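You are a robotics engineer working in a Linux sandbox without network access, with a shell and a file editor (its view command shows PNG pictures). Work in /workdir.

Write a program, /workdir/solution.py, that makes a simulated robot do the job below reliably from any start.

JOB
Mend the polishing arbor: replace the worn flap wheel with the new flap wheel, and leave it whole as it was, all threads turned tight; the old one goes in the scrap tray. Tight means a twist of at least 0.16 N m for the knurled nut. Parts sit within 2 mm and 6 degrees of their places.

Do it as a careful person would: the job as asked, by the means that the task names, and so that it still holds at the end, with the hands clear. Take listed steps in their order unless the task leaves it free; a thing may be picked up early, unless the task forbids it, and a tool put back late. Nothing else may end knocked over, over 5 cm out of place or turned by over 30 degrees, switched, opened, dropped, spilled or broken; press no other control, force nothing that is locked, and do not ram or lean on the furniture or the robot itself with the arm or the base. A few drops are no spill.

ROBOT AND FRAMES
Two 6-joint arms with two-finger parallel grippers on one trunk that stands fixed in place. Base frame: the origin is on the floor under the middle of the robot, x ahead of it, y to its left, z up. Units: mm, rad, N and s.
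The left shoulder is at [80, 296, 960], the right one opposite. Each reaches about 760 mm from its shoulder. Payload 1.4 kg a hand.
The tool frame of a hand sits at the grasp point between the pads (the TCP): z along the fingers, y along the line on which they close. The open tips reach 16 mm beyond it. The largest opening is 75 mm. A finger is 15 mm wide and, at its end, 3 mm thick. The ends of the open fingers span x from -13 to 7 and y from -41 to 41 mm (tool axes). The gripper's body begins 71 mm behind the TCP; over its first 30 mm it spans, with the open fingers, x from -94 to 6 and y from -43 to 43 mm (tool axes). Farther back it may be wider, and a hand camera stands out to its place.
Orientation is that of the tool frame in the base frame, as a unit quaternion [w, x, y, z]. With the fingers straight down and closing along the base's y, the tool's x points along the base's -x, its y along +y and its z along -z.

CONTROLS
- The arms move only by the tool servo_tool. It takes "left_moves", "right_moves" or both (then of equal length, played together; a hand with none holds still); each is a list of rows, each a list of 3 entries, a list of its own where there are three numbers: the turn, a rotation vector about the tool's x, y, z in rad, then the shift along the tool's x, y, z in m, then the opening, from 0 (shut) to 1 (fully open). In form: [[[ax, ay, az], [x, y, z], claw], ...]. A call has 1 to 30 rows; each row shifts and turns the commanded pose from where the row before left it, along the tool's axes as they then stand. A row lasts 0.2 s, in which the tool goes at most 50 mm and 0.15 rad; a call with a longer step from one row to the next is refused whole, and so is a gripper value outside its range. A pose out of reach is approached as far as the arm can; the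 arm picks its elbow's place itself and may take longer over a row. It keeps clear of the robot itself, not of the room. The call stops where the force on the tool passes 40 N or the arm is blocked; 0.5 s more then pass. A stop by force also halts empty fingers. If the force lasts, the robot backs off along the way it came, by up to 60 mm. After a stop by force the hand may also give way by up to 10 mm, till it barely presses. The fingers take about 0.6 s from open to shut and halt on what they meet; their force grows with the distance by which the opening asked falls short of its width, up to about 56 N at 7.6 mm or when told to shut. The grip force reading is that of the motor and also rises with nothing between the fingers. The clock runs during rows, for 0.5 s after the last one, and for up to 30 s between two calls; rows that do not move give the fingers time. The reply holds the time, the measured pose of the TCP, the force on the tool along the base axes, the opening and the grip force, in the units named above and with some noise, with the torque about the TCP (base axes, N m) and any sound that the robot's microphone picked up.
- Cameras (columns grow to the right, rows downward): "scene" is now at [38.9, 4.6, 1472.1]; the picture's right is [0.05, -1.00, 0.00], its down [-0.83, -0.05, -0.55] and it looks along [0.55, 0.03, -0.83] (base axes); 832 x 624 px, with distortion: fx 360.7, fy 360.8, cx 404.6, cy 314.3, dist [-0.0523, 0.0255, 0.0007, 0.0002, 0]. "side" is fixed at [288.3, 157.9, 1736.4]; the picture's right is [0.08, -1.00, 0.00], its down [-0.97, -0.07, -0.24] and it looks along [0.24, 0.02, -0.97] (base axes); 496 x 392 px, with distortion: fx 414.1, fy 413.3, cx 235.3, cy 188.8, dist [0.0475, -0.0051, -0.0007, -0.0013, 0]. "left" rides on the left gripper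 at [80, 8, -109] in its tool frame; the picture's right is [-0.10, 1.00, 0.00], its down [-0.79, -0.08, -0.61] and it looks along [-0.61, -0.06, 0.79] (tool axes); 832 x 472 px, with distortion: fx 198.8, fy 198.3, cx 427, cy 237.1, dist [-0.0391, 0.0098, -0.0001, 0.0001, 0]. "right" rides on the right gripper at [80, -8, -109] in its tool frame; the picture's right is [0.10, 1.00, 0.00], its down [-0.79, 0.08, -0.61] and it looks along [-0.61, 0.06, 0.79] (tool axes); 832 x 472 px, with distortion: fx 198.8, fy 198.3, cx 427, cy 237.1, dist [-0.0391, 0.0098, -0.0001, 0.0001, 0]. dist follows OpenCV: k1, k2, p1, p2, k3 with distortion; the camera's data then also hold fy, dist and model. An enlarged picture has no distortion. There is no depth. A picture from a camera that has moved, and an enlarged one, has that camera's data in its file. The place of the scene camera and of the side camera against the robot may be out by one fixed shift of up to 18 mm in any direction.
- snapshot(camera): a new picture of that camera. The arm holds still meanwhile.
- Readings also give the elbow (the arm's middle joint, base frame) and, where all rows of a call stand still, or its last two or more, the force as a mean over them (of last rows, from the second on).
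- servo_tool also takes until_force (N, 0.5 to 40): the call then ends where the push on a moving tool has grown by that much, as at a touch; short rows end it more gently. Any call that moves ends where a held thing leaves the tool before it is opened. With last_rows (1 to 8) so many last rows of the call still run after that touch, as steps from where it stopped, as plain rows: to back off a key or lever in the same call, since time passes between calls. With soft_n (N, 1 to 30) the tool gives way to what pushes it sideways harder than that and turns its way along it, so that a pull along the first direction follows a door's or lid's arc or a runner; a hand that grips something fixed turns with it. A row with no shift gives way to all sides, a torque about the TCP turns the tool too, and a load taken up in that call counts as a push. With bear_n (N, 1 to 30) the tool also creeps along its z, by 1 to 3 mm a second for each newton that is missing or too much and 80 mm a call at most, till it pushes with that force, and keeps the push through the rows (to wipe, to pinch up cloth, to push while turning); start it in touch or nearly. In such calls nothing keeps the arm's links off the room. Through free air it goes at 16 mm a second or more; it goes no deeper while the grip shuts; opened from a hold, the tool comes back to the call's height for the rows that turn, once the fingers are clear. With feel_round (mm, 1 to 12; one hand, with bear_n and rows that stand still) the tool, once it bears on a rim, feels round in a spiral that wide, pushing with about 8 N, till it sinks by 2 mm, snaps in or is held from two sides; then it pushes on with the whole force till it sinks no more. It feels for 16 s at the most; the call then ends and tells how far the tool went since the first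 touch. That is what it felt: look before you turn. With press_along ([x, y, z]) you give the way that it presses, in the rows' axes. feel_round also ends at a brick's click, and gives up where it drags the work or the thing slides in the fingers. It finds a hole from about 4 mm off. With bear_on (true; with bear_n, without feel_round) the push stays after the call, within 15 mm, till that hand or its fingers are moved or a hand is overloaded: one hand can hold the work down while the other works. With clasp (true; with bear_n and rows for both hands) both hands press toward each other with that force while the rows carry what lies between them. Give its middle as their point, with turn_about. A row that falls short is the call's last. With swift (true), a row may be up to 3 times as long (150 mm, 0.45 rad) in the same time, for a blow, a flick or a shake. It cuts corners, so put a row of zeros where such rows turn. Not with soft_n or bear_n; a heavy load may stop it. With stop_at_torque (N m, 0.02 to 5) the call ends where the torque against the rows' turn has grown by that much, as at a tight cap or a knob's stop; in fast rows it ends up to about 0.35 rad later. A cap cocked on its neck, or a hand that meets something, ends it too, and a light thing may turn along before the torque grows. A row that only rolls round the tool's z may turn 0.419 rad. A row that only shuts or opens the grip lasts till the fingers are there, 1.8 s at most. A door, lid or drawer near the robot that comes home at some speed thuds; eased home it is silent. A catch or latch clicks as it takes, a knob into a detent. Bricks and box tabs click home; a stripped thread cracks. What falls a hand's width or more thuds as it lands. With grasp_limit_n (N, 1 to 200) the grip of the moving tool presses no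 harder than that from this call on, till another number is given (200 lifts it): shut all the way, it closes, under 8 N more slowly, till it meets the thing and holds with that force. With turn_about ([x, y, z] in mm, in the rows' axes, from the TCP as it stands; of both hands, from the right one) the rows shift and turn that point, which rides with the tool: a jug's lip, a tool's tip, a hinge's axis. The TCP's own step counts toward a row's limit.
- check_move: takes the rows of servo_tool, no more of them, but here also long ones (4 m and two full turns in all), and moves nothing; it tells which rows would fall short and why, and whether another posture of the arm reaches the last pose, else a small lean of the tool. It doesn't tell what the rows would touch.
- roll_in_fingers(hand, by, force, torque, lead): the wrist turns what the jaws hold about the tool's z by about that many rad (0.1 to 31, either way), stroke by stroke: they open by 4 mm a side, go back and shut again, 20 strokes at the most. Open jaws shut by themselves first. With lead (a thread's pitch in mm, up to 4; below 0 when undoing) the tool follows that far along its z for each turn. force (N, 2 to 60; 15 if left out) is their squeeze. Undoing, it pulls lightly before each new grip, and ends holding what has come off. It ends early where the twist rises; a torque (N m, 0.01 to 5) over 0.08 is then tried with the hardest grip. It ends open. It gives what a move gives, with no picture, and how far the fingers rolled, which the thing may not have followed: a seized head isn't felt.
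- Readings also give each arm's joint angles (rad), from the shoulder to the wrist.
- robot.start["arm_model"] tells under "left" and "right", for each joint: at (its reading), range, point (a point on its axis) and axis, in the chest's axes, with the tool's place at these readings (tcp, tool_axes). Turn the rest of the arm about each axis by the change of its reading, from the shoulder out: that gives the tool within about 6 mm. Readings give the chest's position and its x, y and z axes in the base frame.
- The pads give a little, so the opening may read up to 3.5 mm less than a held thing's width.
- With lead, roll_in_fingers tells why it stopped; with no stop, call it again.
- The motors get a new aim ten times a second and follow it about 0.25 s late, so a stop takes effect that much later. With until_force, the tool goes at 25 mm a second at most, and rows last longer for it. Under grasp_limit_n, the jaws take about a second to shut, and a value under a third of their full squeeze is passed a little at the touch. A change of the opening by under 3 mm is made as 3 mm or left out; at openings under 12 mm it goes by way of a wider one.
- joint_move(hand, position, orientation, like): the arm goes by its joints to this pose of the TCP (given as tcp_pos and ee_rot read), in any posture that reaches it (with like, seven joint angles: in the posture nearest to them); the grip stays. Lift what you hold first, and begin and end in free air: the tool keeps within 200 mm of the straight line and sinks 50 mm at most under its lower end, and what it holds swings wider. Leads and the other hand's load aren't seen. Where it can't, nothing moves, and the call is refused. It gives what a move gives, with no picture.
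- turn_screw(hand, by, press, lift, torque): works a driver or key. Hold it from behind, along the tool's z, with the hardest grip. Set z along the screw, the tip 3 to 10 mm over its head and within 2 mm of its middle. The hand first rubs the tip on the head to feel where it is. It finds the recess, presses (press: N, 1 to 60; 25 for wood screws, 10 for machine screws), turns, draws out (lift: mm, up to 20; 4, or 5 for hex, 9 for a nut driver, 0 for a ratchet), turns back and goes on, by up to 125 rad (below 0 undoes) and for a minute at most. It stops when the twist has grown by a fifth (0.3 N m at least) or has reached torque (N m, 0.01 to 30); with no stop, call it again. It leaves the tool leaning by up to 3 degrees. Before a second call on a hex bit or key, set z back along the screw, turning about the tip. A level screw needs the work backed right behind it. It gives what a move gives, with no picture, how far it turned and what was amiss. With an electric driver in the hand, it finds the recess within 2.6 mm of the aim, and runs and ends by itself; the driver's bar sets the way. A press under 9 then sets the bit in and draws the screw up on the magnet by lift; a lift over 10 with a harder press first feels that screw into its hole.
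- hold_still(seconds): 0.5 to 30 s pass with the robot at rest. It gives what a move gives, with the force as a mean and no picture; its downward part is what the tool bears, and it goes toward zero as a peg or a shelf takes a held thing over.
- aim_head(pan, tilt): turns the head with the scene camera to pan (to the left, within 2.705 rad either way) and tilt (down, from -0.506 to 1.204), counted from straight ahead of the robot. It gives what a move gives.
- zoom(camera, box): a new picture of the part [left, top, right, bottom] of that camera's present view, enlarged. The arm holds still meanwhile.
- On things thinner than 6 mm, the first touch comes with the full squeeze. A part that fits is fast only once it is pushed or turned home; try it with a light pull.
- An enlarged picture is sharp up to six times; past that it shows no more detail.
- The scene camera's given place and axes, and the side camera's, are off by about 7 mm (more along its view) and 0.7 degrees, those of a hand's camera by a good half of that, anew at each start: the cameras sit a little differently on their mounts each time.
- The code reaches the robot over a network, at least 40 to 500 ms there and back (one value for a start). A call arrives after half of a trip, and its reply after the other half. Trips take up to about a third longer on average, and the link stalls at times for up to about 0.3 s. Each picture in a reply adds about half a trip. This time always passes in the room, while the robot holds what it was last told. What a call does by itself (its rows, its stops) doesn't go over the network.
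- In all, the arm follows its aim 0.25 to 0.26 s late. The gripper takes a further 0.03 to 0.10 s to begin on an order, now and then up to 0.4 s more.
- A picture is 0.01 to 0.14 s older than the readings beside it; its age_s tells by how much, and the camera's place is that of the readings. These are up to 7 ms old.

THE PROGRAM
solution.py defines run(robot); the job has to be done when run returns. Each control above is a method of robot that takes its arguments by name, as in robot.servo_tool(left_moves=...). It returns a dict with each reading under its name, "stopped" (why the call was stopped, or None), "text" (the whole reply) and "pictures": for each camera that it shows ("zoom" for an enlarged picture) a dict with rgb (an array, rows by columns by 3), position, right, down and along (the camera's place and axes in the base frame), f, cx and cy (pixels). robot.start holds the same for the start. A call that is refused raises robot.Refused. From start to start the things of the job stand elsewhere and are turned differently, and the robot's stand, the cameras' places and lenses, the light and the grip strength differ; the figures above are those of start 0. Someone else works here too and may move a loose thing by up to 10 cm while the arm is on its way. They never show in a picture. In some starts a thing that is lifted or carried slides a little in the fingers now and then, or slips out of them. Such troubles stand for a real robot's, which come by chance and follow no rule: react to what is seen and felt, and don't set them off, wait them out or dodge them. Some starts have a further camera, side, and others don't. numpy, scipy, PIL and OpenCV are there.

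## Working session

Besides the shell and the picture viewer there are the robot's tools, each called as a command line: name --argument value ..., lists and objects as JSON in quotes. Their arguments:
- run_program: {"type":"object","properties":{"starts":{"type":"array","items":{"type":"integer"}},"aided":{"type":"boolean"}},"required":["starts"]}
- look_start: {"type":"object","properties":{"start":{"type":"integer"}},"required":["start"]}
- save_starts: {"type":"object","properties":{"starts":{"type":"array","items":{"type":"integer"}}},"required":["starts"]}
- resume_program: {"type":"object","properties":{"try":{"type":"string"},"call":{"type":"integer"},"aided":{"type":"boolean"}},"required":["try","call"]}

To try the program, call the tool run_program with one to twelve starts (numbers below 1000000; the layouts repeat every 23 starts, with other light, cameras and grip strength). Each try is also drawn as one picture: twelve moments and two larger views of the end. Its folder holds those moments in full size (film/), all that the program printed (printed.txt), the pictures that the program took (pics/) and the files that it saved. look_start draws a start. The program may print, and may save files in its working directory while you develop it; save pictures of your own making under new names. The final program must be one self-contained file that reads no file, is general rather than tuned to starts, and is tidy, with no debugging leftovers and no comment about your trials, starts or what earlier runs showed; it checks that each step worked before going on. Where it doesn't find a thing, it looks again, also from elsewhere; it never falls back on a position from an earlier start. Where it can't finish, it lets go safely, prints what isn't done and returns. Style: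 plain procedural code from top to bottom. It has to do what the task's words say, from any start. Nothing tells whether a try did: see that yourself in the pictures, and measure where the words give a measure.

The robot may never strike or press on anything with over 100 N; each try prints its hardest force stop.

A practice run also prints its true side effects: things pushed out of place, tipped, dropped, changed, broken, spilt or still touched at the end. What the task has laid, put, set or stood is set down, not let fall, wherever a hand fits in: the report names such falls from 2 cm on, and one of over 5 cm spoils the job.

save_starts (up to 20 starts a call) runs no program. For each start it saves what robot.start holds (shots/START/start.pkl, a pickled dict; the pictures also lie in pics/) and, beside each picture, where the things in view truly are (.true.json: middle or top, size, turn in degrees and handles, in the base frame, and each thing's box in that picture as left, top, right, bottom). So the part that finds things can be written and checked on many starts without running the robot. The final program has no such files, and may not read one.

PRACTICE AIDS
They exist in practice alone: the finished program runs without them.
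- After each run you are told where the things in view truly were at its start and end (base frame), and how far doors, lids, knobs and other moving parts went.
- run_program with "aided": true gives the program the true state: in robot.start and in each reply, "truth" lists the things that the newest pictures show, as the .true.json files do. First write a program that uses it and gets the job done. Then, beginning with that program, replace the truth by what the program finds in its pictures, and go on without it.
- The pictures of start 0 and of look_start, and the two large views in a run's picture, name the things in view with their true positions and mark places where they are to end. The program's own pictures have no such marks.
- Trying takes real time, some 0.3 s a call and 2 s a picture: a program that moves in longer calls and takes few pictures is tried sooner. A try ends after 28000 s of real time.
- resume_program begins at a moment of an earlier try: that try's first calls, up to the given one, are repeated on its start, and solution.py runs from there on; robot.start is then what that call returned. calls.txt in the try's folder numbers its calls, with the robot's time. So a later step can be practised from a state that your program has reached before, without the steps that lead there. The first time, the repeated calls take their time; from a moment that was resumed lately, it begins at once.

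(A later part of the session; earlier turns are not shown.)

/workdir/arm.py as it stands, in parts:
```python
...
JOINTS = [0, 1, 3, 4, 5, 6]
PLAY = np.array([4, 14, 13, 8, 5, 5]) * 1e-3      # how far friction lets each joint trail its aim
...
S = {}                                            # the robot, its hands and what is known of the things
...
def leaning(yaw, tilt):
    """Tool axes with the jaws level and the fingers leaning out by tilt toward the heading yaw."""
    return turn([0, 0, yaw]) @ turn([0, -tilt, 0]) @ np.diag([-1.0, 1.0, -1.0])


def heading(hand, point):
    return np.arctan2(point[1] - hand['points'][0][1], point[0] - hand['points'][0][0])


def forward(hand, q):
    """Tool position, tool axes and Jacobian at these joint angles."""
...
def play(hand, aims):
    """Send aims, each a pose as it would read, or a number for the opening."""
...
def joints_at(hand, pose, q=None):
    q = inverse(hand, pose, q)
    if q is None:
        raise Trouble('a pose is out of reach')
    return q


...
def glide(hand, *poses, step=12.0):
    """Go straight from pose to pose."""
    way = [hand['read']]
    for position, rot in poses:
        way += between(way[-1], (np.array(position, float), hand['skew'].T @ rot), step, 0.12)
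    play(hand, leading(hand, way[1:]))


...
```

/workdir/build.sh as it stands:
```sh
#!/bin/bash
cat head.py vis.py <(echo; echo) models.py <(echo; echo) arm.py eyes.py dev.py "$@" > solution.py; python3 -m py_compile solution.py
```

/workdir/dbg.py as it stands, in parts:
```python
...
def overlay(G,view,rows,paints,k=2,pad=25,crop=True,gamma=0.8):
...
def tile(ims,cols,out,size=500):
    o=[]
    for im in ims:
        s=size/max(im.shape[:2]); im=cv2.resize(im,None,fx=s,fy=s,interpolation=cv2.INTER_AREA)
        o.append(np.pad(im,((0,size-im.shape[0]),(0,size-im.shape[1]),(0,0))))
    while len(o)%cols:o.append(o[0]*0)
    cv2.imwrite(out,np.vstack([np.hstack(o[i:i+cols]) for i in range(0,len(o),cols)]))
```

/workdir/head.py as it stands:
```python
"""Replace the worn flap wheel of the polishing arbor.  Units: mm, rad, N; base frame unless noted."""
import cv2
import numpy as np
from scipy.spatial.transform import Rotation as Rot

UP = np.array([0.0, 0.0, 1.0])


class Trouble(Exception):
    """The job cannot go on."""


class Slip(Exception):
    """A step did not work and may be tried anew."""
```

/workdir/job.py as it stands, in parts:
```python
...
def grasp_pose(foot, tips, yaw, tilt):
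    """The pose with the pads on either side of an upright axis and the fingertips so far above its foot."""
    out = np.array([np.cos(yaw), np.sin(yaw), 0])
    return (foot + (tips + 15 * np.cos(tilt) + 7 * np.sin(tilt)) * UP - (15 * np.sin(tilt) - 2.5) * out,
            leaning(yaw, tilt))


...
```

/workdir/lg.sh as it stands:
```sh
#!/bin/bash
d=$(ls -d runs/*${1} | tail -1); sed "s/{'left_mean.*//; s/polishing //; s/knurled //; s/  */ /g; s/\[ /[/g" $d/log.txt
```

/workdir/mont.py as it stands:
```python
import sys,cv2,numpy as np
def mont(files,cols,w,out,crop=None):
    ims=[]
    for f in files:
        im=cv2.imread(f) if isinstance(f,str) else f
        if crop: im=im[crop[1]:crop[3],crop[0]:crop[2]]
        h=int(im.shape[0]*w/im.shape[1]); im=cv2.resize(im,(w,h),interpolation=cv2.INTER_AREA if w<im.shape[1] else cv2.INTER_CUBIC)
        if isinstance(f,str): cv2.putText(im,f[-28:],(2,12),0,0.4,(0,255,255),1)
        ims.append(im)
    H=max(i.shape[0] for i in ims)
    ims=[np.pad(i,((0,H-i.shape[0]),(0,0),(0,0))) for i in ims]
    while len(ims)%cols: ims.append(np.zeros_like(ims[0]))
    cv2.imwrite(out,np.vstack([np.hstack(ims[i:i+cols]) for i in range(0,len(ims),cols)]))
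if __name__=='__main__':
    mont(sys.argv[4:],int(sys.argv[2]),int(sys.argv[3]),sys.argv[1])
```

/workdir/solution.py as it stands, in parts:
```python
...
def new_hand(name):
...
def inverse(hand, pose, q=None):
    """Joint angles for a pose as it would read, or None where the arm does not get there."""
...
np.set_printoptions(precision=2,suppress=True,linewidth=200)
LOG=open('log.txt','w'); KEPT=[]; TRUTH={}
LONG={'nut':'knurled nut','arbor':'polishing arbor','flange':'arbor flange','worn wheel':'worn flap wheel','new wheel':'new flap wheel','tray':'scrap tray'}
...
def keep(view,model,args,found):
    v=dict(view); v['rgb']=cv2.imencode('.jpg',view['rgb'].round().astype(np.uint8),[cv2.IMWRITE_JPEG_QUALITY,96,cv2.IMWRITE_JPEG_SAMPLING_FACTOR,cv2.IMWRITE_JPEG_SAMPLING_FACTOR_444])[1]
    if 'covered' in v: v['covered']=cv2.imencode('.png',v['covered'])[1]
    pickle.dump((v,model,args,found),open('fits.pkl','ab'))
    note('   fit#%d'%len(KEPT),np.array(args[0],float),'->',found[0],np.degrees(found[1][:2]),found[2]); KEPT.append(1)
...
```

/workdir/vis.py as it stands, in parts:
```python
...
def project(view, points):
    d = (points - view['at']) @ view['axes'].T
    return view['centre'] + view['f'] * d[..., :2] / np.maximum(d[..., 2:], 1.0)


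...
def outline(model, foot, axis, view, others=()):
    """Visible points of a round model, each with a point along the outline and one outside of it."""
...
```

run_program --starts '[0,6,5,9]' --aided true

```text
start 0: the program crashed; ended at 229 s after 82 calls; force stops 0; side effects: arbor nut is still touched; picture: runs/013_start0/film.png
truly, at the start (base frame, mm): polishing arbor middle [451.0, 165.0, 804.0], turned -92.0 degrees; new flap wheel middle [591.0, 58.0, 755.0], turned 146.0 degrees; fleece wheel middle [451.0, 165.0, 832.0], turned -92.0 degrees; arbor flange middle [451.0, 165.0, 847.0], turned -92.0 degrees; knurled nut middle [451.0, 165.0, 861.0], turned -92.0 degrees; worn flap wheel middle [451.0, 165.0, 807.0], turned -92.0 degrees; scrap tray top [535.0, -110.0, 744.0], turned -90.0 degrees; scrap tray middle [535.0, -110.0, 757.0], turned -90.0 degrees; small flap wheel middle [555.0, -260.0, 750.0], turned -103.0 degrees
truly, at the end (base frame, mm): polishing arbor middle [484.0, 31.0, 812.0], turned 20.0 degrees; new flap wheel middle [591.0, 58.0, 755.0], turned 146.0 degrees; fleece wheel middle [501.0, 38.0, 834.0], turned 21.0 degrees; arbor flange middle [510.0, 41.0, 846.0], turned 21.0 degrees; knurled nut middle [522.0, 46.0, 863.0], turned 65.0 degrees; worn flap wheel middle [486.0, 32.0, 814.0], turned 21.0 degrees; scrap tray top [535.0, -110.0, 744.0], turned -90.0 degrees; scrap tray middle [535.0, -110.0, 757.0], turned -90.0 degrees; leaflet middle [825.0, 158.0, 873.0], turned -91.0 degrees; small flap wheel middle [555.0, -260.0, 750.0], turned -103.0 degrees
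Traceback (most recent call last):
  File "solution.py", line 790, in run
    put_down(L, spot)
    ~~~~~~~~^^^^^^^^^
  File "solution.py", line 652, in put_down
    travel(hand, raised(pose, 14))
    ~~~~~~^^^^^^^^^^^^^^^^^^^^^^^^
  File "solution.py", line 573, in travel
    glide(hand, raised((here, facing), max(level - here[2], 0)), raised(pose, max(level - pose[0][2], 0)), pose, step=28)
    ~~~~~^^^^^^^^^^^^^^^^^^^^^^^^^^^^^^^^^^^^^^^^^^^^^^^^^^^^^^^^^^^^^^^^^^^^^^^^^^^^^^^^^^^^^^^^^^^^^^^^^^^^^^^^^^^^^^^^
  File "solution.py", line 394, in glide
    play(hand, leading(hand, way[1:]))
    ~~~~^^^^^^^^^^^^^^^^^^^^^^^^^^^^^^
  File "solution.py", line 357, in play
    raise Slip(reply['stopped'])
<run_path>.Slip: stopped in row 13 (left hand): the arm was blocked; the commanded pose is now the measured one

start 6: the program crashed; ended at 9 s after 6 calls; force stops 0; side effects: none; picture: runs/013_start6/film.png
truly, at the start (base frame, mm): polishing arbor middle [516.0, 34.0, 804.0], turned -77.0 degrees; new flap wheel middle [471.0, 253.0, 755.0], turned 8.0 degrees; fleece wheel middle [516.0, 34.0, 832.0], turned -77.0 degrees; arbor flange middle [516.0, 34.0, 847.0], turned -77.0 degrees; knurled nut middle [516.0, 34.0, 861.0], turned -77.0 degrees; worn flap wheel middle [516.0, 34.0, 807.0], turned -77.0 degrees; scrap tray top [485.0, -310.0, 744.0], turned -90.0 degrees; polishing compound bar middle [425.0, 380.0, 750.0], turned -79.0 degrees; scrap tray middle [485.0, -310.0, 757.0], turned -90.0 degrees
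truly, at the end (base frame, mm): polishing arbor middle [516.0, 34.0, 804.0], turned -77.0 degrees; new flap wheel middle [471.0, 253.0, 755.0], turned 8.0 degrees; fleece wheel middle [516.0, 34.0, 832.0], turned -77.0 degrees; arbor flange middle [516.0, 34.0, 847.0], turned -77.0 degrees; knurled nut middle [516.0, 34.0, 861.0], turned -77.0 degrees; worn flap wheel middle [516.0, 34.0, 807.0], turned -77.0 degrees; scrap tray top [485.0, -310.0, 744.0], turned -90.0 degrees; leaflet middle [775.0, -66.0, 873.0], turned -74.0 degrees; scrap tray middle [485.0, -310.0, 757.0], turned -90.0 degrees; polishing compound bar middle [425.0, 380.0, 750.0], turned -79.0 degrees; small flap wheel middle [505.0, -460.0, 750.0], turned -103.0 degrees
Traceback (most recent call last):
  File "solution.py", line 776, in run
    gauge_strokes(L)
    ~~~~~~~~~~~~~^^^
  File "solution.py", line 717, in gauge_strokes
    swing_to(hand, side * S['swing'], lambda a: (arbor_pose(SHAFT + 16, a)[0], hand['skew'].T @ arbor_pose(0, a)[1]))
    ~~~~~~~~^^^^^^^^^^^^^^^^^^^^^^^^^^^^^^^^^^^^^^^^^^^^^^^^^^^^^^^^^^^^^^^^^^^^^^^^^^^^^^^^^^^^^^^^^^^^^^^^^^^^^^^^^
  File "solution.py", line 727, in swing_to
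    play(hand, [*before, *leading(hand, [pose_at(a) for a in angles], force), *after])
                          ~~~~~~~^^^^^^^^^^^^^^^^^^^^^^^^^^^^^^^^^^^^^^^^^^^
  File "solution.py", line 382, in leading
    before, q = q, joints_at(hand, pose, q)
                   ~~~~~~~~~^^^^^^^^^^^^^^^
  File "solution.py", line 374, in joints_at
    raise Trouble('a pose is out of reach')
<run_path>.Trouble: a pose is out of reach

start 5: the program crashed; ended at 222 s after 86 calls; force stops 0; side effects: none; picture: runs/013_start5/film.png
truly, at the start (base frame, mm): polishing arbor middle [366.0, 136.0, 804.0], turned -34.0 degrees; new flap wheel middle [470.0, -5.0, 755.0], turned -124.0 degrees; fleece wheel middle [366.0, 136.0, 832.0], turned -34.0 degrees; arbor flange middle [366.0, 136.0, 847.0], turned -34.0 degrees; knurled nut middle [366.0, 136.0, 861.0], turned -34.0 degrees; worn flap wheel middle [366.0, 136.0, 807.0], turned -34.0 degrees; scrap tray top [385.0, -260.0, 744.0], turned -90.0 degrees; polishing compound bar middle [325.0, 430.0, 750.0], turned -79.0 degrees; scrap tray middle [385.0, -260.0, 757.0], turned -90.0 degrees
truly, at the end (base frame, mm): polishing arbor middle [469.0, 103.0, 771.0], turned -94.0 degrees; new flap wheel middle [470.0, -5.0, 755.0], turned -124.0 degrees; fleece wheel middle [497.0, 113.0, 769.0], turned -87.0 degrees; arbor flange middle [518.0, 120.0, 765.0], turned -126.0 degrees; knurled nut middle [530.0, 125.0, 765.0], turned 108.0 degrees; worn flap wheel middle [473.0, 104.0, 770.0], turned -90.0 degrees; scrap tray top [385.0, -260.0, 744.0], turned -90.0 degrees; polishing compound bar middle [325.0, 430.0, 750.0], turned -79.0 degrees; small flap wheel middle [405.0, -410.0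, 750.0], turned -103.0 degrees; scrap tray middle [385.0, -260.0, 757.0], turned -90.0 degrees; leaflet middle [696.0, -73.0, 873.0], turned -102.0 degrees
Traceback (most recent call last):
  File "solution.py", line 789, in run
    take_off(L, name)
    ~~~~~~~~^^^^^^^^^
  File "solution.py", line 689, in take_off
    see_arbor(hand, 10)
    ~~~~~~~~~^^^^^^^^^^
  File "solution.py", line 603, in see_arbor
    raise Slip('the arbor is not where it was')
<run_path>.Slip: the arbor is not where it was

start 9: the program crashed; ended at 205 s after 78 calls; force stops 0; side effects: arbor nut is still touched; picture: runs/013_start9/film.png
truly, at the start (base frame, mm): polishing arbor middle [524.0, 196.0, 804.0], turned -78.0 degrees; new flap wheel middle [663.0, 216.0, 755.0], turned -91.0 degrees; fleece wheel middle [524.0, 196.0, 832.0], turned -78.0 degrees; arbor flange middle [524.0, 196.0, 847.0], turned -78.0 degrees; knurled nut middle [524.0, 196.0, 861.0], turned -78.0 degrees; worn flap wheel middle [524.0, 196.0, 807.0], turned -78.0 degrees; scrap tray top [585.0, -160.0, 744.0], turned -90.0 degrees; polishing compound bar middle [525.0, 530.0, 750.0], turned -79.0 degrees; scrap tray middle [585.0, -160.0, 757.0], turned -90.0 degrees
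truly, at the end (base frame, mm): polishing arbor middle [628.0, 64.0, 804.0], turned 44.0 degrees; new flap wheel middle [663.0, 216.0, 755.0], turned -91.0 degrees; fleece wheel middle [628.0, 64.0, 832.0], turned 45.0 degrees; arbor flange middle [628.0, 64.0, 847.0], turned 45.0 degrees; knurled nut middle [628.0, 64.0, 869.0], turned 63.0 degrees; worn flap wheel middle [628.0, 64.0, 807.0], turned 45.0 degrees; scrap tray top [585.0, -160.0, 744.0], turned -90.0 degrees; scrap tray middle [585.0, -160.0, 757.0], turned -90.0 degrees; leaflet middle [856.0, 174.0, 873.0], turned -80.0 degrees; small flap wheel middle [605.0, -310.0, 750.0], turned -103.0 degrees
Traceback (most recent call last):
  File "solution.py", line 790, in run
    put_down(L, spot)
    ~~~~~~~~^^^^^^^^^
  File "solution.py", line 654, in put_down
    if sink(hand, depth) > 3.5:
       ~~~~^^^^^^^^^^^^^
  File "solution.py", line 426, in sink
    glide(hand, (goal, facing if base is None else base[1]), step=step)
    ~~~~~^^^^^^^^^^^^^^^^^^^^^^^^^^^^^^^^^^^^^^^^^^^^^^^^^^^^^^^^^^^^^^
  File "solution.py", line 394, in glide
    play(hand, leading(hand, way[1:]))
    ~~~~^^^^^^^^^^^^^^^^^^^^^^^^^^^^^^
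  File "solution.py", line 357, in play
    raise Slip(reply['stopped'])
<run_path>.Slip: stopped in row 17 (left hand): the arm was blocked; the commanded pose is now the measured one
```

```bash
cd /workdir; ./lg.sh 013_start0 | grep -v 'fit#' | cut -c1-170 | head -70; echo ...; ./lg.sh 013_start0 | grep 'rise\|truth' | cut -c1-110; ./lg.sh 013_start0 | tail -42 | cut -c1-150
```

```text
 . 0.0 l [307.6 245.9 1002.1] lag [0. 0. 0.] [0. 0. 0.] w 75.0 F [0.8 -0.3 -0.1] M [0. -0.04 0.02] 
 . 3.2 r [228.4 -471.4 1037.3] lag [-5.1 2.7 -3.4] [0.1 0.6 -0.2] w 75.0 F [-0.9 1.8 -3.2] M [0.02 0.04 -0.06] 
plan -0.333 0.44 1.05
 . 5.9 l [446. 166.1 930.3] lag [1.5 1.2 5.7] [-0.3 -0.4 0.9] w 75.0 F [-0.8 0.4 1.7] M [0.02 0.05 0.01] 
fingers left [-1.62 3.65 -1.57] 0.847
nut rise -0.093 off [1.08 -0.37 0.01] 0.763
arbor [448.85 164.06 741.1 ] skew [2.29 -0.34 0. ]
 . 10.3 l [445.8 161.5 900.6] lag [-1. 1.3 1.9] [-0.5 -0.4 -0.3] w 75.0 F [-1.1 1.3 -0.1] M [-0.06 0. -0.07] 
nut rise 1.745 off [-0.93 -0.76 -0.04] 0.851
arbor [452.6 163.88 740.96] skew [1.74 1.48 -0.03]
 . 14.2 l [447.3 165.4 899.3] lag [-0.7 -1.2 -3.2] [0.5 0.8 0.1] w 75.0 F [3.5 -2.1 0.1] M [0.03 0.02 0.02] 
nut rise 0.354 off [0.72 -0.18 -0.02] 0.736
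arbor [448.88 165.66 741.52] skew [2.46 -0.62 0.01]
 . 17.9 l [447.3 170.3 900.3] lag [-2.4 0.3 1.2] [0.2 -0.5 0.1] w 75.0 F [-1.3 0.2 -1. ] M [0.04 -0.02 0.02] 
nut rise 0.179 off [0.18 -0.95 -0.03] 0.636
arbor [447.87 169.92 741.18] skew [0.81 -2.09 0.05]
gauge [[1.35 1.24 -0.45 -1.18 0.31 -0. ]
 [2.37 -3.02 -0.11 0.46 1.77 -0.04]
 [448.88 165.66 741.52 2.45 -0.61 0.01]]
nut rise 1.581 off [-0.17 1.1 0. ] 0.727
arbor [447.78 169.86 741.12] skew [0.8 -2.07 0.05]
 left [-0.24 3.38 -24.04] [1.64 1.54 -0.02]
 . 21.0 l [443.4 173.4 874.3] lag [-0.4 -0.9 6.8] [-0.6 -0.6 0.2] w 75.0 F [0.5 -0.2 1.7] M [0. 0.09 0.01] 
 left [3.66 0.28 1.96] [0.07 -0.31 0.14]
 . 22.1 l [445.8 174.3 874.3] lag [-3.1 -0.3 0. ] [-0.1 0.7 -0.1] w 75.0 F [2.9 -0.8 0.4] M [-0.04 0.08 -0.03] 
 want [0. 0. 0. -14. 7. 0.] got [0. -0. -0. -8. 9. -0.] lead [-0. 0. 0. -12. 5. 0.]
 left [1.26 -0.62 1.96] [-0.32 0.31 0.08]
 . 27.4 l [446.2 160.3 871.5] lag [42. -11.6 46.8] [-3.3 -11.6 -0.3] w 29.1 F [-1.3 1.2 17.2] M [0.05 0. -0.12] 
 truth nut [451, 165, 862] y28 t0; arbor [451, 165, 804] y-90 t0;
 . 32.9 l [446.9 174.6 875.8] lag [-1.6 0.4 1.1] [0.1 -0.4 0.3] w 46.1 F [-5.4 0.6 -0.4] M [0.02 -0.03 0.05] 
nut rise 0.711 off [0.31 -1.15 -0. ] 0.727
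arbor [448.1 170.01 741.05] skew [0.64 -1.94 0.05]
 left [0.47 -0.77 -0.49] [0.22 -0.19 -0.24]
 . 39.0 l [448.8 160.5 875.6] lag [15.3 -3.9 23.2] [-1.5 -5. -0.4] w 28.9 F [-5.1 4.1 7.3] M [-0.15 0.01 -0.08] 
 truth nut [451, 165, 862] y148 t0; arbor [451, 165, 804] y-90 t0;
 . 44.4 l [445.8 173.7 875.5] lag [-3. -0.7 1.7] [0.2 -0.6 -0.1] w 45.8 F [-6.4 -0.3 -1.1] M [0.02 -0.04 0.03] 
nut rise 1.01 off [0.27 -1.65 -0. ] 0.673
arbor [447.86 170.08 740.85] skew [0.59 -1.99 0.05]
 left [1.33 0.2 -0.09] [0.15 0.02 0.14]
 . 50.1 l [449.3 161.1 874.7] lag [16. -3.4 22.2] [-1.7 -5.1 -0.2] w 29.0 F [-3. 2.2 6.5] M [0.05 0.08 -0.06] 
 truth nut [451, 165, 863] y-91 t0; arbor [451, 165, 804] y-90 t0;
 . 55.4 l [446.1 172.7 876.4] lag [-2.5 -1.8 2.5] [0.1 -0.8 0.1] w 46.0 F [-3.6 0. -0.9] M [0.08 -0.05 0.06] 
nut rise 1.54 off [0.53 -1.5 0. ] 0.682
arbor [447.6 169.93 740.94] skew [0.59 -1.81 0.05]
 . 57.4 l [446.1 172.5 876.5] lag [0. -0.2 0.1] [0. 0. 0.] w 46.0 F [-0.6 0. -0.2] M [-0.03 -0.03 0.02] 
 left [0.77 1.26 -0.46] [0.23 0.06 0. ]
 . 62.4 l [450.2 161.6 875.7] lag [17.1 -2.7 22.5] [-1.5 -4.9 0. ] w 28.9 F [-4.2 2.8 5.7] M [-0.03 -0.16 -0.1 ] 
 truth nut [451, 165, 863] y29 t0; arbor [451, 165, 804] y-90 t0;
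 . 67.6 l [446.8 173.9 876.4] lag [-1.5 -0.4 1.9] [0.5 -0.3 0.2] w 45.8 F [-7. -0.5 -1.5] M [-0.02 -0.05 0.03] 
nut rise 1.898 off [0.69 -1.79 -0. ] 0.673
arbor [447.69 169.95 740.89] skew [0.56 -1.81 0.05]
 left [0.17 -0.13 -0.06] [-0.11 -0.42 -0.15]
 . 73.5 l [449.2 161. 876. ] lag [16. -3.3 22.5] [-1.8 -4.6 0. ] w 29.0 F [-3.4 3.5 4.8] M [0. -0.06 -0.11] 
 truth nut [451, 165, 864] y150 t0; arbor [451, 165, 804] y-90 t0;
 . 78.8 l [446.2 172.4 877.4] lag [-2.2 -1.9 2.6] [0.3 -0.2 0.1] w 46.0 F [-4.7 -0.3 -0.7] M [0.08 -0.05 0.01] 
nut rise 3.064 off [0.45 -0.55 -0. ] 0.745
arbor [447.46 170.12 740.83] skew [0.49 -1.87 0.05]
 left [0.53 1.54 0.05] [0.14 -0.48 -0.04]
 . 84.6 l [450.5 161.4 876.9] lag [17.5 -3.1 22.3] [-1.3 -5. 0.3] w 28.9 F [-5.3 3. 5.4] M [-0.2 -0.26 -0.09] 
 truth nut [451, 165, 864] y-90 t0; arbor [451, 165, 804] y-90 t0;
 . 89.9 l [445.8 172.6 878.9] lag [-2.4 -1.9 3. ] [0.2 -0.2 0.4] w 45.8 F [-1.2 0.2 0.6] M [-0.05 0.01 0.04] 
nut rise 3.126 off [0.65 -1.36 0. ] 0.664
arbor [447.5 169.64 741.39] skew [0.45 -1.78 0.05]
 left [0.98 0.86 -0.83] [0.27 -0.56 -0.37]
 . 95.6 l [449.9 161.1 877.9] lag [16.8 -2.9 22.7] [-1.4 -5. 0.2] w 28.9 F [-4.6 2.8 6.8] M [-0.18 -0.08 -0.07] 
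 truth nut [451, 165, 865] y31 t0; arbor [451, 165, 804] y-89 t0;
 . 100.9 l [448.1 171.5 878.9] lag [-0.1 -2.5 2.4] [0.2 -0.3 0.3] w 45.8 F [-6.2 1.2 -0.9] M [0.02 -0.06 0.04] 
nut rise 3.478 off [0.65 -1.49 0. ] 0.7
arbor [447.65 169.73 740.58] skew [0.62 -1.8 0.05]
 . 102.9 l [447.8 171.1 879.2] lag [-0.3 -0.4 0.3] [0.1 -0.1 0. ] w 45.8 F [-0.1 -0.6 0. ] M [0.02 0.03 0.01] 
...
nut rise -0.093 off [1.08 -0.37 0.01] 0.763
nut rise 1.745 off [-0.93 -0.76 -0.04] 0.851
nut rise 0.354 off [0.72 -0.18 -0.02] 0.736
nut rise 0.179 off [0.18 -0.95 -0.03] 0.636
nut rise 1.581 off [-0.17 1.1 0. ] 0.727
 truth nut [451, 165, 862] y28 t0; arbor [451, 165, 804] y-90 t0;
nut rise 0.711 off [0.31 -1.15 -0. ] 0.727
 truth nut [451, 165, 862] y148 t0; arbor [451, 165, 804] y-90 t0;
nut rise 1.01 off [0.27 -1.65 -0. ] 0.673
 truth nut [451, 165, 863] y-91 t0; arbor [451, 165, 804] y-90 t0;
nut rise 1.54 off [0.53 -1.5 0. ] 0.682
 truth nut [451, 165, 863] y29 t0; arbor [451, 165, 804] y-90 t0;
nut rise 1.898 off [0.69 -1.79 -0. ] 0.673
 truth nut [451, 165, 864] y150 t0; arbor [451, 165, 804] y-90 t0;
nut rise 3.064 off [0.45 -0.55 -0. ] 0.745
 truth nut [451, 165, 864] y-90 t0; arbor [451, 165, 804] y-90 t0;
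nut rise 3.126 off [0.65 -1.36 0. ] 0.664
 truth nut [451, 165, 865] y31 t0; arbor [451, 165, 804] y-89 t0;
nut rise 3.478 off [0.65 -1.49 0. ] 0.7
 truth nut [451, 165, 865] y150 t0; arbor [451, 165, 804] y-89 t0;
nut rise 4.023 off [0.13 -1.5 -0.01] 0.718
 truth nut [451, 165, 866] y-89 t0; arbor [451, 165, 804] y-89 t0;
nut rise 4.541 off [0.24 -1.51 0. ] 0.736
 truth nut [451, 165, 866] y31 t0; arbor [451, 165, 804] y-89 t0;
nut rise 4.977 off [0.29 -1.56 -0. ] 0.718
 truth nut [451, 165, 867] y152 t0; arbor [451, 165, 804] y-89 t0;
nut rise 5.495 off [0.27 -1.5 0. ] 0.727
 truth nut [451, 165, 867] y-88 t0; arbor [451, 165, 804] y-89 t0;
nut rise 6.804 off [0.4 -0.13 0. ] 0.782
 truth nut [451, 165, 868] y32 t0; arbor [451, 165, 804] y-89 t0;
nut rise 8.006 off [0.11 1.27 0. ] 0.7
 truth nut [451, 165, 868] y152 t0; arbor [451, 165, 804] y-89 t0;
nut rise 7.402 off [0.52 -0.76 -0. ] 0.727
 truth nut [451, 165, 869] y-87 t0; arbor [451, 165, 804] y-89 t0;
nut rise 8.357 off [0.39 0.06 0. ] 0.745
 truth nut [451, 165, 869] y33 t0; arbor [451, 165, 804] y-89 t0;
nut rise 9.479 off [0.18 1.22 -0. ] 0.773
nut rise 9.105 off [0.02 0.23 0. ] 0.891
nut rise 9.015 off [0.17 0.21 -0. ] 0.882
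 truth nut [451, 166, 869] y33 t0; arbor [451, 165, 804] y-89 t0;
 truth nut [439, 170, 870] y33 t1; arbor [438, 170, 804] y-92 t1;
 fit#62 [447.91 169.61 861.82] -> [448.09 170.84 862.94] [0.01 0.07] 0.773
nut rise 9.479 off [0.18 1.22 -0. ] 0.773
arbor [447.91 169.64 740.46] skew [0.64 -1.76 0.05]
CHECKPOINT nutfree
 . 210.9 l [443.6 168. 882.7] lag [-0.1 1.9 -3.1] [0.2 0.8 -0.3] w 45.8 F [-0.3 -0.9 -0.4] M [0.01 0.02 -0.07] 
spots [array([437.91, 59.64, 740. ]), array([437.91, 279.64, 740. ]), array([507.91, 349.64, 740. ]), array([397.91, 369.64, 740. ])]
 . 212.2 l [443.7 167.5 883. ] lag [0. 1.4 -2.8] [0.3 0.7 -0.3] w 51.7 F [3.6 -0.4 -1. ] M [-0.04 0.07 -0.02] 
 . 213.3 l [444.8 169.6 902.6] lag [-2.5 -1.4 -8.3] [0.7 1. 0.1] w 51.7 F [-0.8 -1.2 -2.6] M [0.06 -0.06 0.03] 
 fit#63 [447.91 169.64 740.46] -> [449.94 166.6 741.7 ] [-0.23 -0.19] 0.762
 fit#64 [449.94 166.6 741.7 ] -> [449.94 166.6 741.7 ] [-0.23 -0.19] 0.762
 fit#65 [449.45 166.21 864.18] -> [449.47 166.44 863.8 ] [-0.23 -0.19] 0.891
nut rise 9.105 off [0.02 0.23 0. ] 0.891
arbor [449.29 166.08 741.69] skew [2.27 -0.39 0. ]
 left [0.82 -2.25 -0.88] [-0.04 -0.26 0.09]
 fit#66 [449.29 166.08 741.69] -> [449.22 166.07 741.59] [-0. 0.] 0.77
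 fit#67 [449.22 166.07 741.59] -> [449.22 166.07 741.59] [0. 0.] 0.773
 fit#68 [449.22 166.07 863.69] -> [449.39 166.27 863.6 ] [0. 0.] 0.882
nut rise 9.015 off [0.17 0.21 -0. ] 0.882
arbor [449.22 166.07 741.59] skew [2.27 -0.39 0. ]
 left [0.75 -2.26 -17.98] [-0.04 -0.26 0.09]
 . 216.3 l [443.3 167.8 884.1] lag [1.4 0.3 8.3] [-0.5 -0.6 -0. ] w 51.7 F [1.2 0.4 2.6] M [0. 0.07 -0.04] 
 left [2.25 -0.46 0.52] [-0.01 -0.37 -0.12]
 . 217.4 l [444. 167.4 884.8] lag [-4.7 0. -0.7] [0.1 1. -0.1] w 51.7 F [-1.1 0.9 -1.6] M [-0.03 0.07 -0.05] 
 want [0. 0. 0. -10. 2. 0.] got [2. -2. 2. -5. 4. 1.] lead [-2. 2. -2. -17. 4. -1.]
 left [1.55 -0.06 -0.18] [-0.06 -0.02 -0.15]
 . 218.6 l [446.7 166.9 885.6] lag [-3. 0.2 -0.7] [-0. 0.7 -0.1] w 51.7 F [1.2 -0.3 0.2] M [0.01 0.05 -0.03] 
 want [0. 0. 0. -6. 3. 0.] got [-0. -1. 1. -13. 2. 1.] lead [0. 1. -1. -11. 4. -1.]
 left [-1.15 0.44 -0.98] [0.08 0.69 -0.24]
 . 219.6 l [445.1 167.6 884.9] lag [1. -0.2 0.1] [-0.2 -0. -0.1] w 51.7 F [0.7 0.3 -0.5] M [0.01 -0.05 -0.02] 
 want [0. 0. 0. 5. 0. 0.] got [-2. 2. -3. 10. -5. -3.] lead [2. -2. 3. 1. 5. 3.]
 left [0.45 -0.26 -0.28] [0.07 0.09 -0.11]
 . 220.9 l [444.9 166.5 885.1] lag [0.8 -1.3 0.3] [-0.2 -0. -0.1] w 28.9 F [0.8 0. -0.3] M [0.12 -0.12 0. ] 
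 truth nut [451, 166, 869] y33 t0; arbor [451, 165, 804] y-89 t0;
 . 222.4 l [434. 169.6 887.3] lag [-13.6 4. -25.2] [1.4 3.9 0.1] w 28.9 F [-1.3 1.2 -8.6] M [-0.07 -0.18 -0.02] 
 truth nut [439, 170, 870] y33 t1; arbor [438, 170, 804] y-92 t1;
 fit#69 [436.96 168.61 866.07] -> [436.65 168.92 866.06] [1.06 -0.49] 0.893
held nut [5.55 0.19 20.68] [-0.4 -0. -0.92]
 fit#70 [449.22 166.07 741.59] -> [435.31 169.19 743.28] [1.12 -0.29] 0.726
 fit#71 [435.31 169.19 743.28] -> [435.27 169.2 743.38] [1.11 -0.29] 0.723
arbor [438.06 168.48 743.43] skew [1.99 -1.5 0.03]
 . 227.8 l [513. 41.8 871.1] lag [87.3 -19.4 105.5] [-7.2 -23.4 7. ] w 29.0 F [1.3 -0.4 1.4] M [-0.09 -0.02 0.02] stopped in row 13 (left hand): the a
 . 228.9 l [513.7 42.6 871.6] lag [0.7 0.8 0.5] [-0.2 0.1 0. ] w 29.0 F [-0.1 0.4 -0.2] M [-0.03 -0.06 0.02] {'stops so far': 1}
```

```bash
cd /workdir && cat > vf.py <<'EOF'
# python3 vf.py run cols size n n n  (n: fit number; append r for raw)
import sys
from dbg import *
exec(open('head.py').read());exec(open('vis.py').read())
def fits(run):
    out=[];f=open(glob.glob('runs/*%s/fits.pkl'%run)[-1],'rb')
    while True:
        try: out.append(pickle.load(f))
        except EOFError: return out
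def dec(v):
    v=dict(v); v['rgb']=cv2.imdecode(v['rgb'],1).astype(np.float32)
    if 'covered' in v: v['covered']=cv2.imdecode(v['covered'],0)
    return v
if __name__=='__main__':
    F=fits(sys.argv[1]); ims=[]
    for a in sys.argv[4:]:
        v,model,args,found=F[int(a.rstrip('r'))]; v=dec(v)
        rows,p=outline(model,found[0],found[1],v,args[-1])[:2]
        if a.endswith('r'): v['covered']=v.get('covered',0)*0; im=overlay(dict(globals(),edge_offsets=lambda *x:(np.zeros(len(rows)),np.zeros(len(rows)),0,np.ones(len(rows),bool))),v,rows[[i for k in (0,1) for i in (project(v,rows[:,0])[:,k].argmin(),project(v,rows[:,0])[:,k].argmax())]*1+[0]*(len(rows)-4)],p,3)
        else: im=overlay(globals(),v,rows,p,3)
        cv2.putText(im,a,(5,30),0,1,(0,255,255),2); ims.append(im)
    tile(ims,int(sys.argv[2]),'v/a.png',int(sys.argv[3]))
EOF
python3 vf.py 013_start0 4 450 59 62 65 69 59r 62r 65r 69r; cat runs/013_start0/pics/020_zoom.json 2>/dev/null | head -c 600; ls runs/013_start0/pics | sed -n 9,14p; ./lg.sh 013_start6 | tail -8
```

```text
004_zoom.json
004_zoom.png
005_zoom.json
005_zoom.png
007_zoom.json
007_zoom.png
nut rise -0.237 off [1.13 -0.73 -0.03] 0.798
arbor [517.58 39.73 737.04] skew [0.06 -1.53 0. ]
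 . 9.2 l [512.4 38.1 898.1] lag [-0.9 1.4 5.1] [-0.6 -0.1 -0.2] w 75.0 F [-7.9 5.7 -1.1] M [-0.05 0. -0.06] 
 fit#3 [517.58 39.73 737.04] -> [511.15 40.1 736.5 ] [1.48 -0.52] 0.769
 fit#4 [511.15 40.1 736.5 ] -> [511.14 40.1 736.5 ] [1.49 -0.52] 0.767
 fit#5 [514.07 39.08 849.22] -> [514.19 39.02 850.28] [1.49 -0.52] 0.83
nut rise 0.827 off [0.09 -0.05 -0. ] 0.83
arbor [515.34 38.64 736.51] skew [-0.46 -3.02 0.01]
```

View /workdir/v/a.png

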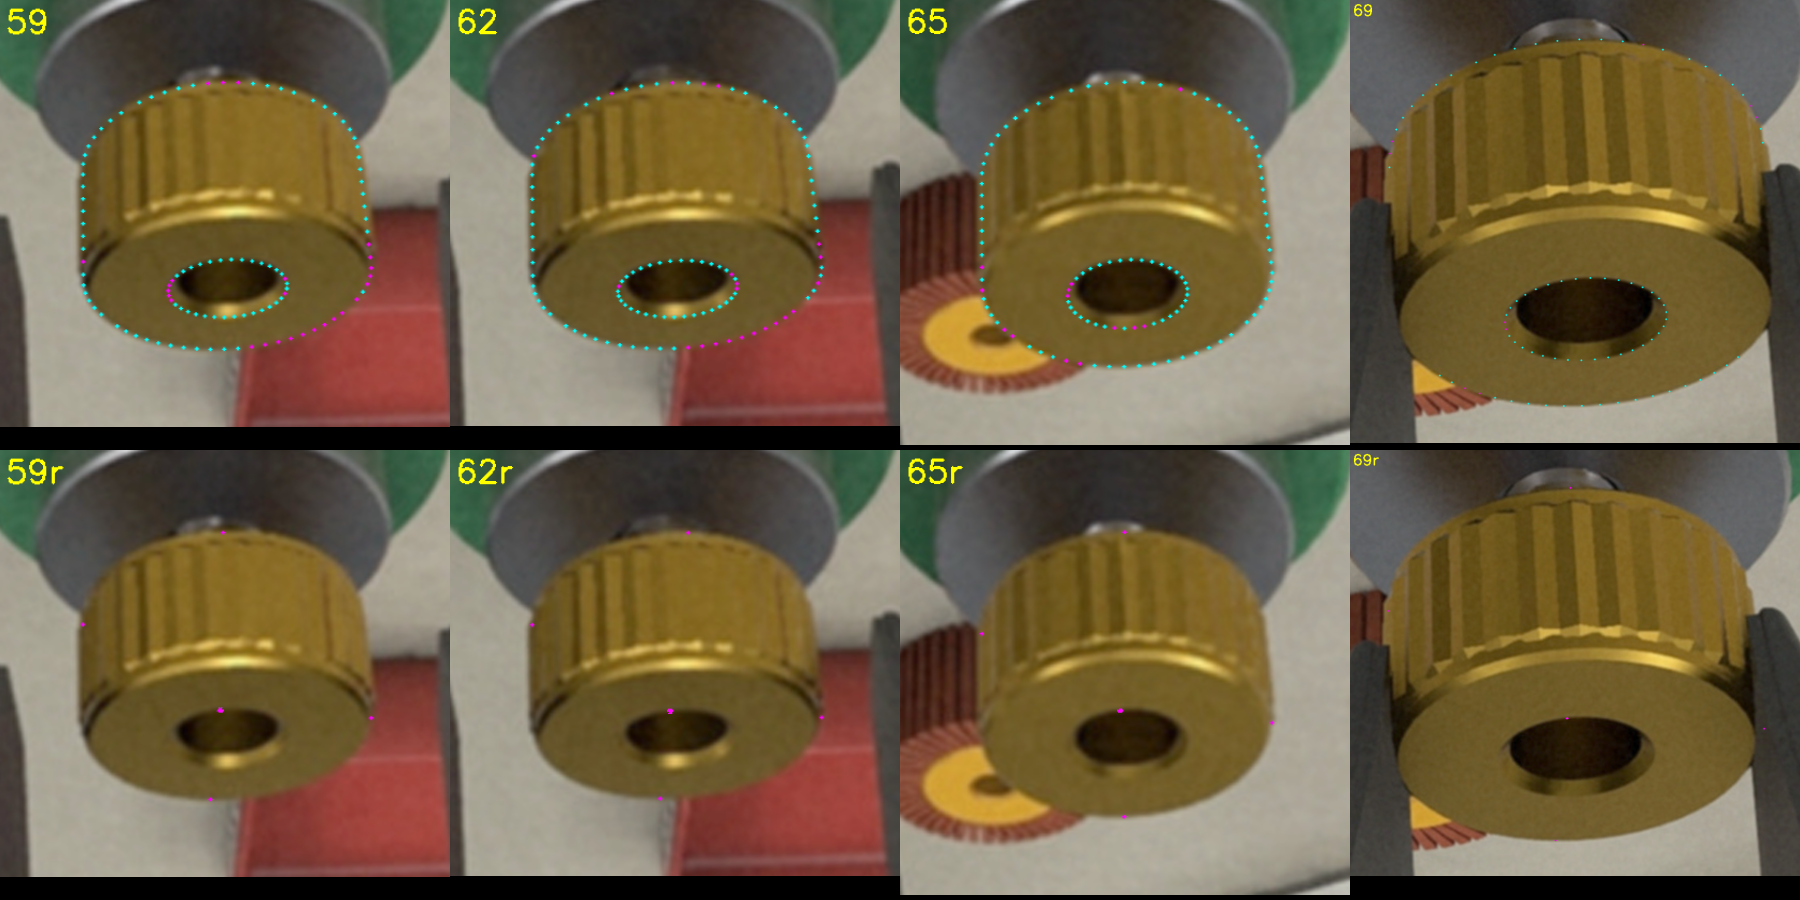

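```bash
cd /workdir
cat > off.py <<'EOF'
# offline harness: G = globals of solution without robot
import pickle,numpy as np,types,os
def load(start=0):
    src=open('solution.py').read().replace("open('log.txt','w')","open(os.devnull,'w')").replace("open('fits.pkl','ab')","open(os.devnull,'wb')")
    G={'os':os}; exec(compile(src,'solution.py','exec'),G)
    G['S']['robot']=types.SimpleNamespace(start=pickle.load(open('shots/%d/start.pkl'%start,'rb')))
    return G
EOF
cat > t6.py <<'EOF'
from off import *
G=load(); globals().update(G)
L=new_hand('left')
def res(pose):
    q=inverse(L,pose,L['zero'])
    if q is None: return '   --   '
    m=min((q-L['range'][:,0]).min(),(L['range'][:,1]-q).min())
    return '%3d/%4.2f'%(515*(1-np.cos((q[2]-.24)/2)),m)
for r in (346,450,530,570,620):
  for t in (.44,.52,.61,.7):
    print(r,t,[res(grasp_pose(np.array([60+r,300,740.]),h,a,t)) for a in (0,.45,.6,.75,.9,1.05) for h in (150,)])
print('table')
for r in (300,450,530,570,610,650,690):
  for t in (.44,.61,.78):
    print(r,t,[res(grasp_pose(np.array([60+r,300,740.]),h,a,t)) for a in (0,.3,.6) for h in (7,155)])
EOF
python3 t6.py; cat runs/013_start0/pics/005_zoom.json
```

```text
346 0.44 ['198/0.97', '192/0.91', '186/0.87', '180/0.82', '173/0.75', '165/0.68']
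346 0.52 ['218/0.90', '209/0.94', '202/0.96', '193/0.89', '184/0.81', '173/0.72']
346 0.61 ['240/0.80', '228/0.85', '219/0.89', '208/0.95', '196/0.87', '181/0.76']
346 0.7 ['262/0.70', '248/0.76', '237/0.81', '223/0.87', '207/0.92', '189/0.80']
450 0.44 ['109/0.86', '102/0.80', ' 97/0.75', ' 91/0.69', ' 83/0.61', ' 75/0.53']
450 0.52 ['129/1.00', '120/0.92', '113/0.86', '105/0.78', ' 95/0.69', ' 84/0.59']
450 0.61 ['152/1.15', '140/1.06', '132/0.98', '121/0.89', '108/0.78', ' 93/0.65']
450 0.7 ['175/1.11', '161/1.19', '150/1.10', '137/1.01', '121/0.87', '103/0.72']
530 0.44 [' 36/0.64', ' 29/0.56', ' 24/0.50', ' 18/0.41', ' 10/0.30', '  2/0.13']
530 0.52 [' 57/0.82', ' 48/0.73', ' 41/0.66', ' 32/0.56', ' 22/0.44', ' 11/0.29']
530 0.61 [' 80/1.00', ' 68/0.90', ' 60/0.82', ' 49/0.71', ' 36/0.57', ' 21/0.40']
530 0.7 ['103/1.17', ' 89/1.06', ' 78/0.97', ' 65/0.85', ' 49/0.70', ' 31/0.51']
570 0.44 ['   --   ', '   --   ', '   --   ', '   --   ', '   --   ', '   --   ']
570 0.52 [' 19/0.65', ' 11/0.52', '  4/0.41', '   --   ', '   --   ', '   --   ']
570 0.61 [' 43/0.87', ' 31/0.76', ' 23/0.66', ' 12/0.51', '   --   ', '   --   ']
570 0.7 [' 65/1.07', ' 52/0.95', ' 41/0.85', ' 28/0.71', ' 13/0.51', '   --   ']
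620 0.44 ['   --   ', '   --   ', '   --   ', '   --   ', '   --   ', '   --   ']
620 0.52 ['   --   ', '   --   ', '   --   ', '   --   ', '   --   ', '   --   ']
620 0.61 ['   --   ', '   --   ', '   --   ', '   --   ', '   --   ', '   --   ']
620 0.7 [' 18/0.75', '  5/0.50', '   --   ', '   --   ', '   --   ', '   --   ']
table
300 0.44 ['298/0.54', '231/0.84', '295/0.55', '228/0.85', '285/0.60', '220/0.85']
300 0.61 ['341/0.36', '271/0.66', '335/0.38', '266/0.68', '318/0.46', '251/0.75']
300 0.78 ['381/0.20', '312/0.48', '372/0.23', '305/0.51', '347/0.34', '283/0.61']
450 0.44 ['150/1.25', '107/0.84', '147/1.26', '104/0.81', '138/1.22', ' 95/0.73']
450 0.61 ['192/1.02', '150/1.13', '187/1.05', '144/1.09', '171/1.13', '129/0.97']
450 0.78 ['231/0.84', '193/1.02', '224/0.87', '186/1.06', '203/0.97', '164/1.04']
530 0.44 [' 70/1.10', ' 34/0.62', ' 67/1.07', ' 31/0.59', ' 58/0.97', ' 22/0.48']
530 0.61 ['113/1.21', ' 78/0.98', '107/1.20', ' 73/0.94', ' 92/1.15', ' 58/0.80']
530 0.78 ['151/1.24', '121/1.31', '144/1.25', '114/1.26', '124/1.06', ' 93/1.06']
570 0.44 [' 31/0.90', '   --   ', ' 28/0.87', '   --   ', ' 19/0.75', '   --   ']
570 0.61 [' 73/1.07', ' 41/0.85', ' 68/1.06', ' 36/0.80', ' 53/1.00', ' 21/0.63']
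570 0.78 ['111/1.15', ' 84/1.22', '105/1.14', ' 77/1.16', ' 85/1.06', ' 56/0.98']
610 0.44 ['   --   ', '   --   ', '   --   ', '   --   ', '   --   ', '   --   ']
610 0.61 [' 33/0.89', '  3/0.45', ' 28/0.87', '   --   ', ' 13/0.67', '   --   ']
610 0.78 [' 71/1.02', ' 46/1.06', ' 65/1.00', ' 39/1.00', ' 45/0.92', ' 19/0.76']
650 0.44 ['   --   ', '   --   ', '   --   ', '   --   ', '   --   ', '   --   ']
650 0.61 ['   --   ', '   --   ', '   --   ', '   --   ', '   --   ', '   --   ']
650 0.78 [' 32/0.84', '  8/0.57', ' 25/0.81', '  2/0.38', '  5/0.51', '   --   ']
690 0.44 ['   --   ', '   --   ', '   --   ', '   --   ', '   --   ', '   --   ']
690 0.61 ['   --   ', '   --   ', '   --   ', '   --   ', '   --   ', '   --   ']
690 0.78 ['   --   ', '   --   ', '   --   ', '   --   ', '   --   ', '   --   ']
{"position": [336.0, 211.4, 996.0], "right": [0.4058, 0.9132, 0.0366], "down": [0.4116, -0.2184, 0.8848], "along": [0.816, -0.344, -0.4645], "f": 502.0, "cx": 412.1, "cy": 532.0, "age_s": 0.101}
```

```bash
cd /workdir && cat > exp5.py <<'EOF'
def run(robot):
    S.update(robot=robot)
    L=new_hand('left'); R=new_hand('right')
    rng=np.random.default_rng(int(L['read'][0][0]*10))
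    glide(R,([230,-470,1040],leaning(-0.8,0.3)),step=40)
    c=np.array([rng.uniform(400,520),rng.uniform(150,250),925.]); rot=leaning(heading(L,c),0.52)
    glide(L,(c,rot),step=40)
    D=[]
    def qs(r): return np.array(r['left_joint angles'])[JOINTS]
    for k in range(110):
        q=joints_at(L,L['read']); a0=joints_at(L,L['aim']); q0=L['q'].copy()
        if k%5==0:
            goal=c+[0,0,20*(k%10==0)]+rng.normal(0,2,3); glide(L,(goal,rot)); kind='glide'; n=0
            want=joints_at(L,(goal,rot))-q
        else:
            want=np.zeros(6); use=[3,4] if k%5<3 else [0,1,2,3,4]
            want[use]=rng.uniform(-.012,.012,len(use))
            aim=q+want+np.sign(want)*PLAY*0.9
            if k%2: aim=np.where(want==0,a0,aim)
            n=int(rng.choice([1,4])); kind='nudge'
            play(L,[forward(L,a0+(aim-a0)*(i+1)/n)[:2] for i in range(n)])
        D.append((kind,n,want,a0-q,L['q']-q0,joints_at(L,L['read'])-q,joints_at(L,L['aim'])-joints_at(L,L['read'])))
    pickle.dump(D,open('D.pkl','wb'))
EOF
./build.sh exp5.py
```

```text
(no output)
```

run_program --starts '[0,5,13]' --aided true

```text
start 0: the program ran to its end; ended at 157 s after 112 calls; force stops 0; side effects: none; picture: runs/014_start0/film.png
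truly, at the start (base frame, mm): polishing arbor middle [451.0, 165.0, 804.0], turned -92.0 degrees; new flap wheel middle [591.0, 58.0, 755.0], turned 146.0 degrees; fleece wheel middle [451.0, 165.0, 832.0], turned -92.0 degrees; arbor flange middle [451.0, 165.0, 847.0], turned -92.0 degrees; knurled nut middle [451.0, 165.0, 861.0], turned -92.0 degrees; worn flap wheel middle [451.0, 165.0, 807.0], turned -92.0 degrees; scrap tray top [535.0, -110.0, 744.0], turned -90.0 degrees; scrap tray middle [535.0, -110.0, 757.0], turned -90.0 degrees; small flap wheel middle [555.0, -260.0, 750.0], turned -103.0 degrees
truly, at the end (base frame, mm): polishing arbor middle [451.0, 165.0, 804.0], turned -92.0 degrees; new flap wheel middle [591.0, 58.0, 755.0], turned 146.0 degrees; fleece wheel middle [451.0, 165.0, 832.0], turned -92.0 degrees; arbor flange middle [451.0, 165.0, 847.0], turned -92.0 degrees; knurled nut middle [451.0, 165.0, 861.0], turned -92.0 degrees; worn flap wheel middle [451.0, 165.0, 807.0], turned -92.0 degrees; scrap tray top [535.0, -110.0, 744.0], turned -90.0 degrees; leaflet middle [825.0, 158.0, 873.0], turned -91.0 degrees; scrap tray middle [535.0, -110.0, 757.0], turned -90.0 degrees; polishing compound bar middle [475.0, 580.0, 750.0], turned -79.0 degrees

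start 5: the program ran to its end; ended at 139 s after 112 calls; force stops 0; side effects: none; picture: runs/014_start5/film.png
truly, at the start (base frame, mm): polishing arbor middle [366.0, 136.0, 804.0], turned -34.0 degrees; new flap wheel middle [470.0, -5.0, 755.0], turned -124.0 degrees; fleece wheel middle [366.0, 136.0, 832.0], turned -34.0 degrees; arbor flange middle [366.0, 136.0, 847.0], turned -34.0 degrees; knurled nut middle [366.0, 136.0, 861.0], turned -34.0 degrees; worn flap wheel middle [366.0, 136.0, 807.0], turned -34.0 degrees; scrap tray top [385.0, -260.0, 744.0], turned -90.0 degrees; polishing compound bar middle [325.0, 430.0, 750.0], turned -79.0 degrees; scrap tray middle [385.0, -260.0, 757.0], turned -90.0 degrees
truly, at the end (base frame, mm): polishing arbor middle [366.0, 136.0, 804.0], turned -34.0 degrees; new flap wheel middle [470.0, -5.0, 755.0], turned -124.0 degrees; fleece wheel middle [366.0, 136.0, 832.0], turned -34.0 degrees; arbor flange middle [366.0, 136.0, 847.0], turned -34.0 degrees; knurled nut middle [366.0, 136.0, 861.0], turned -34.0 degrees; worn flap wheel middle [366.0, 136.0, 807.0], turned -34.0 degrees; scrap tray top [385.0, -260.0, 744.0], turned -90.0 degrees; polishing compound bar middle [325.0, 430.0, 750.0], turned -79.0 degrees; small flap wheel middle [405.0, -410.0, 750.0], turned -103.0 degrees; scrap tray middle [385.0, -260.0, 757.0], turned -90.0 degrees; leaflet middle [696.0, -73.0, 873.0], turned -102.0 degrees

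start 13: the program ran to its end; ended at 127 s after 112 calls; force stops 0; side effects: none; picture: runs/014_start13/film.png
truly, at the start (base frame, mm): polishing arbor middle [447.0, 213.0, 804.0], turned -68.0 degrees; new flap wheel middle [618.0, 301.0, 755.0], turned -27.0 degrees; fleece wheel middle [447.0, 213.0, 832.0], turned -68.0 degrees; arbor flange middle [447.0, 213.0, 847.0], turned -68.0 degrees; knurled nut middle [447.0, 213.0, 861.0], turned -68.0 degrees; worn flap wheel middle [447.0, 213.0, 807.0], turned -68.0 degrees; scrap tray top [535.0, -210.0, 744.0], turned -90.0 degrees; polishing compound bar middle [475.0, 480.0, 750.0], turned -79.0 degrees; scrap tray middle [535.0, -210.0, 757.0], turned -90.0 degrees
truly, at the end (base frame, mm): polishing arbor middle [447.0, 213.0, 804.0], turned -68.0 degrees; new flap wheel middle [618.0, 301.0, 755.0], turned -27.0 degrees; fleece wheel middle [447.0, 213.0, 832.0], turned -68.0 degrees; arbor flange middle [447.0, 213.0, 847.0], turned -68.0 degrees; knurled nut middle [447.0, 213.0, 861.0], turned -68.0 degrees; worn flap wheel middle [447.0, 213.0, 807.0], turned -68.0 degrees; scrap tray top [535.0, -210.0, 744.0], turned -90.0 degrees; polishing compound bar middle [475.0, 480.0, 750.0], turned -79.0 degrees; leaflet middle [836.0, 146.0, 873.0], turned -106.0 degrees; scrap tray middle [535.0, -210.0, 757.0], turned -90.0 degrees; small flap wheel middle [555.0, -360.0, 750.0], turned -103.0 degrees
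```

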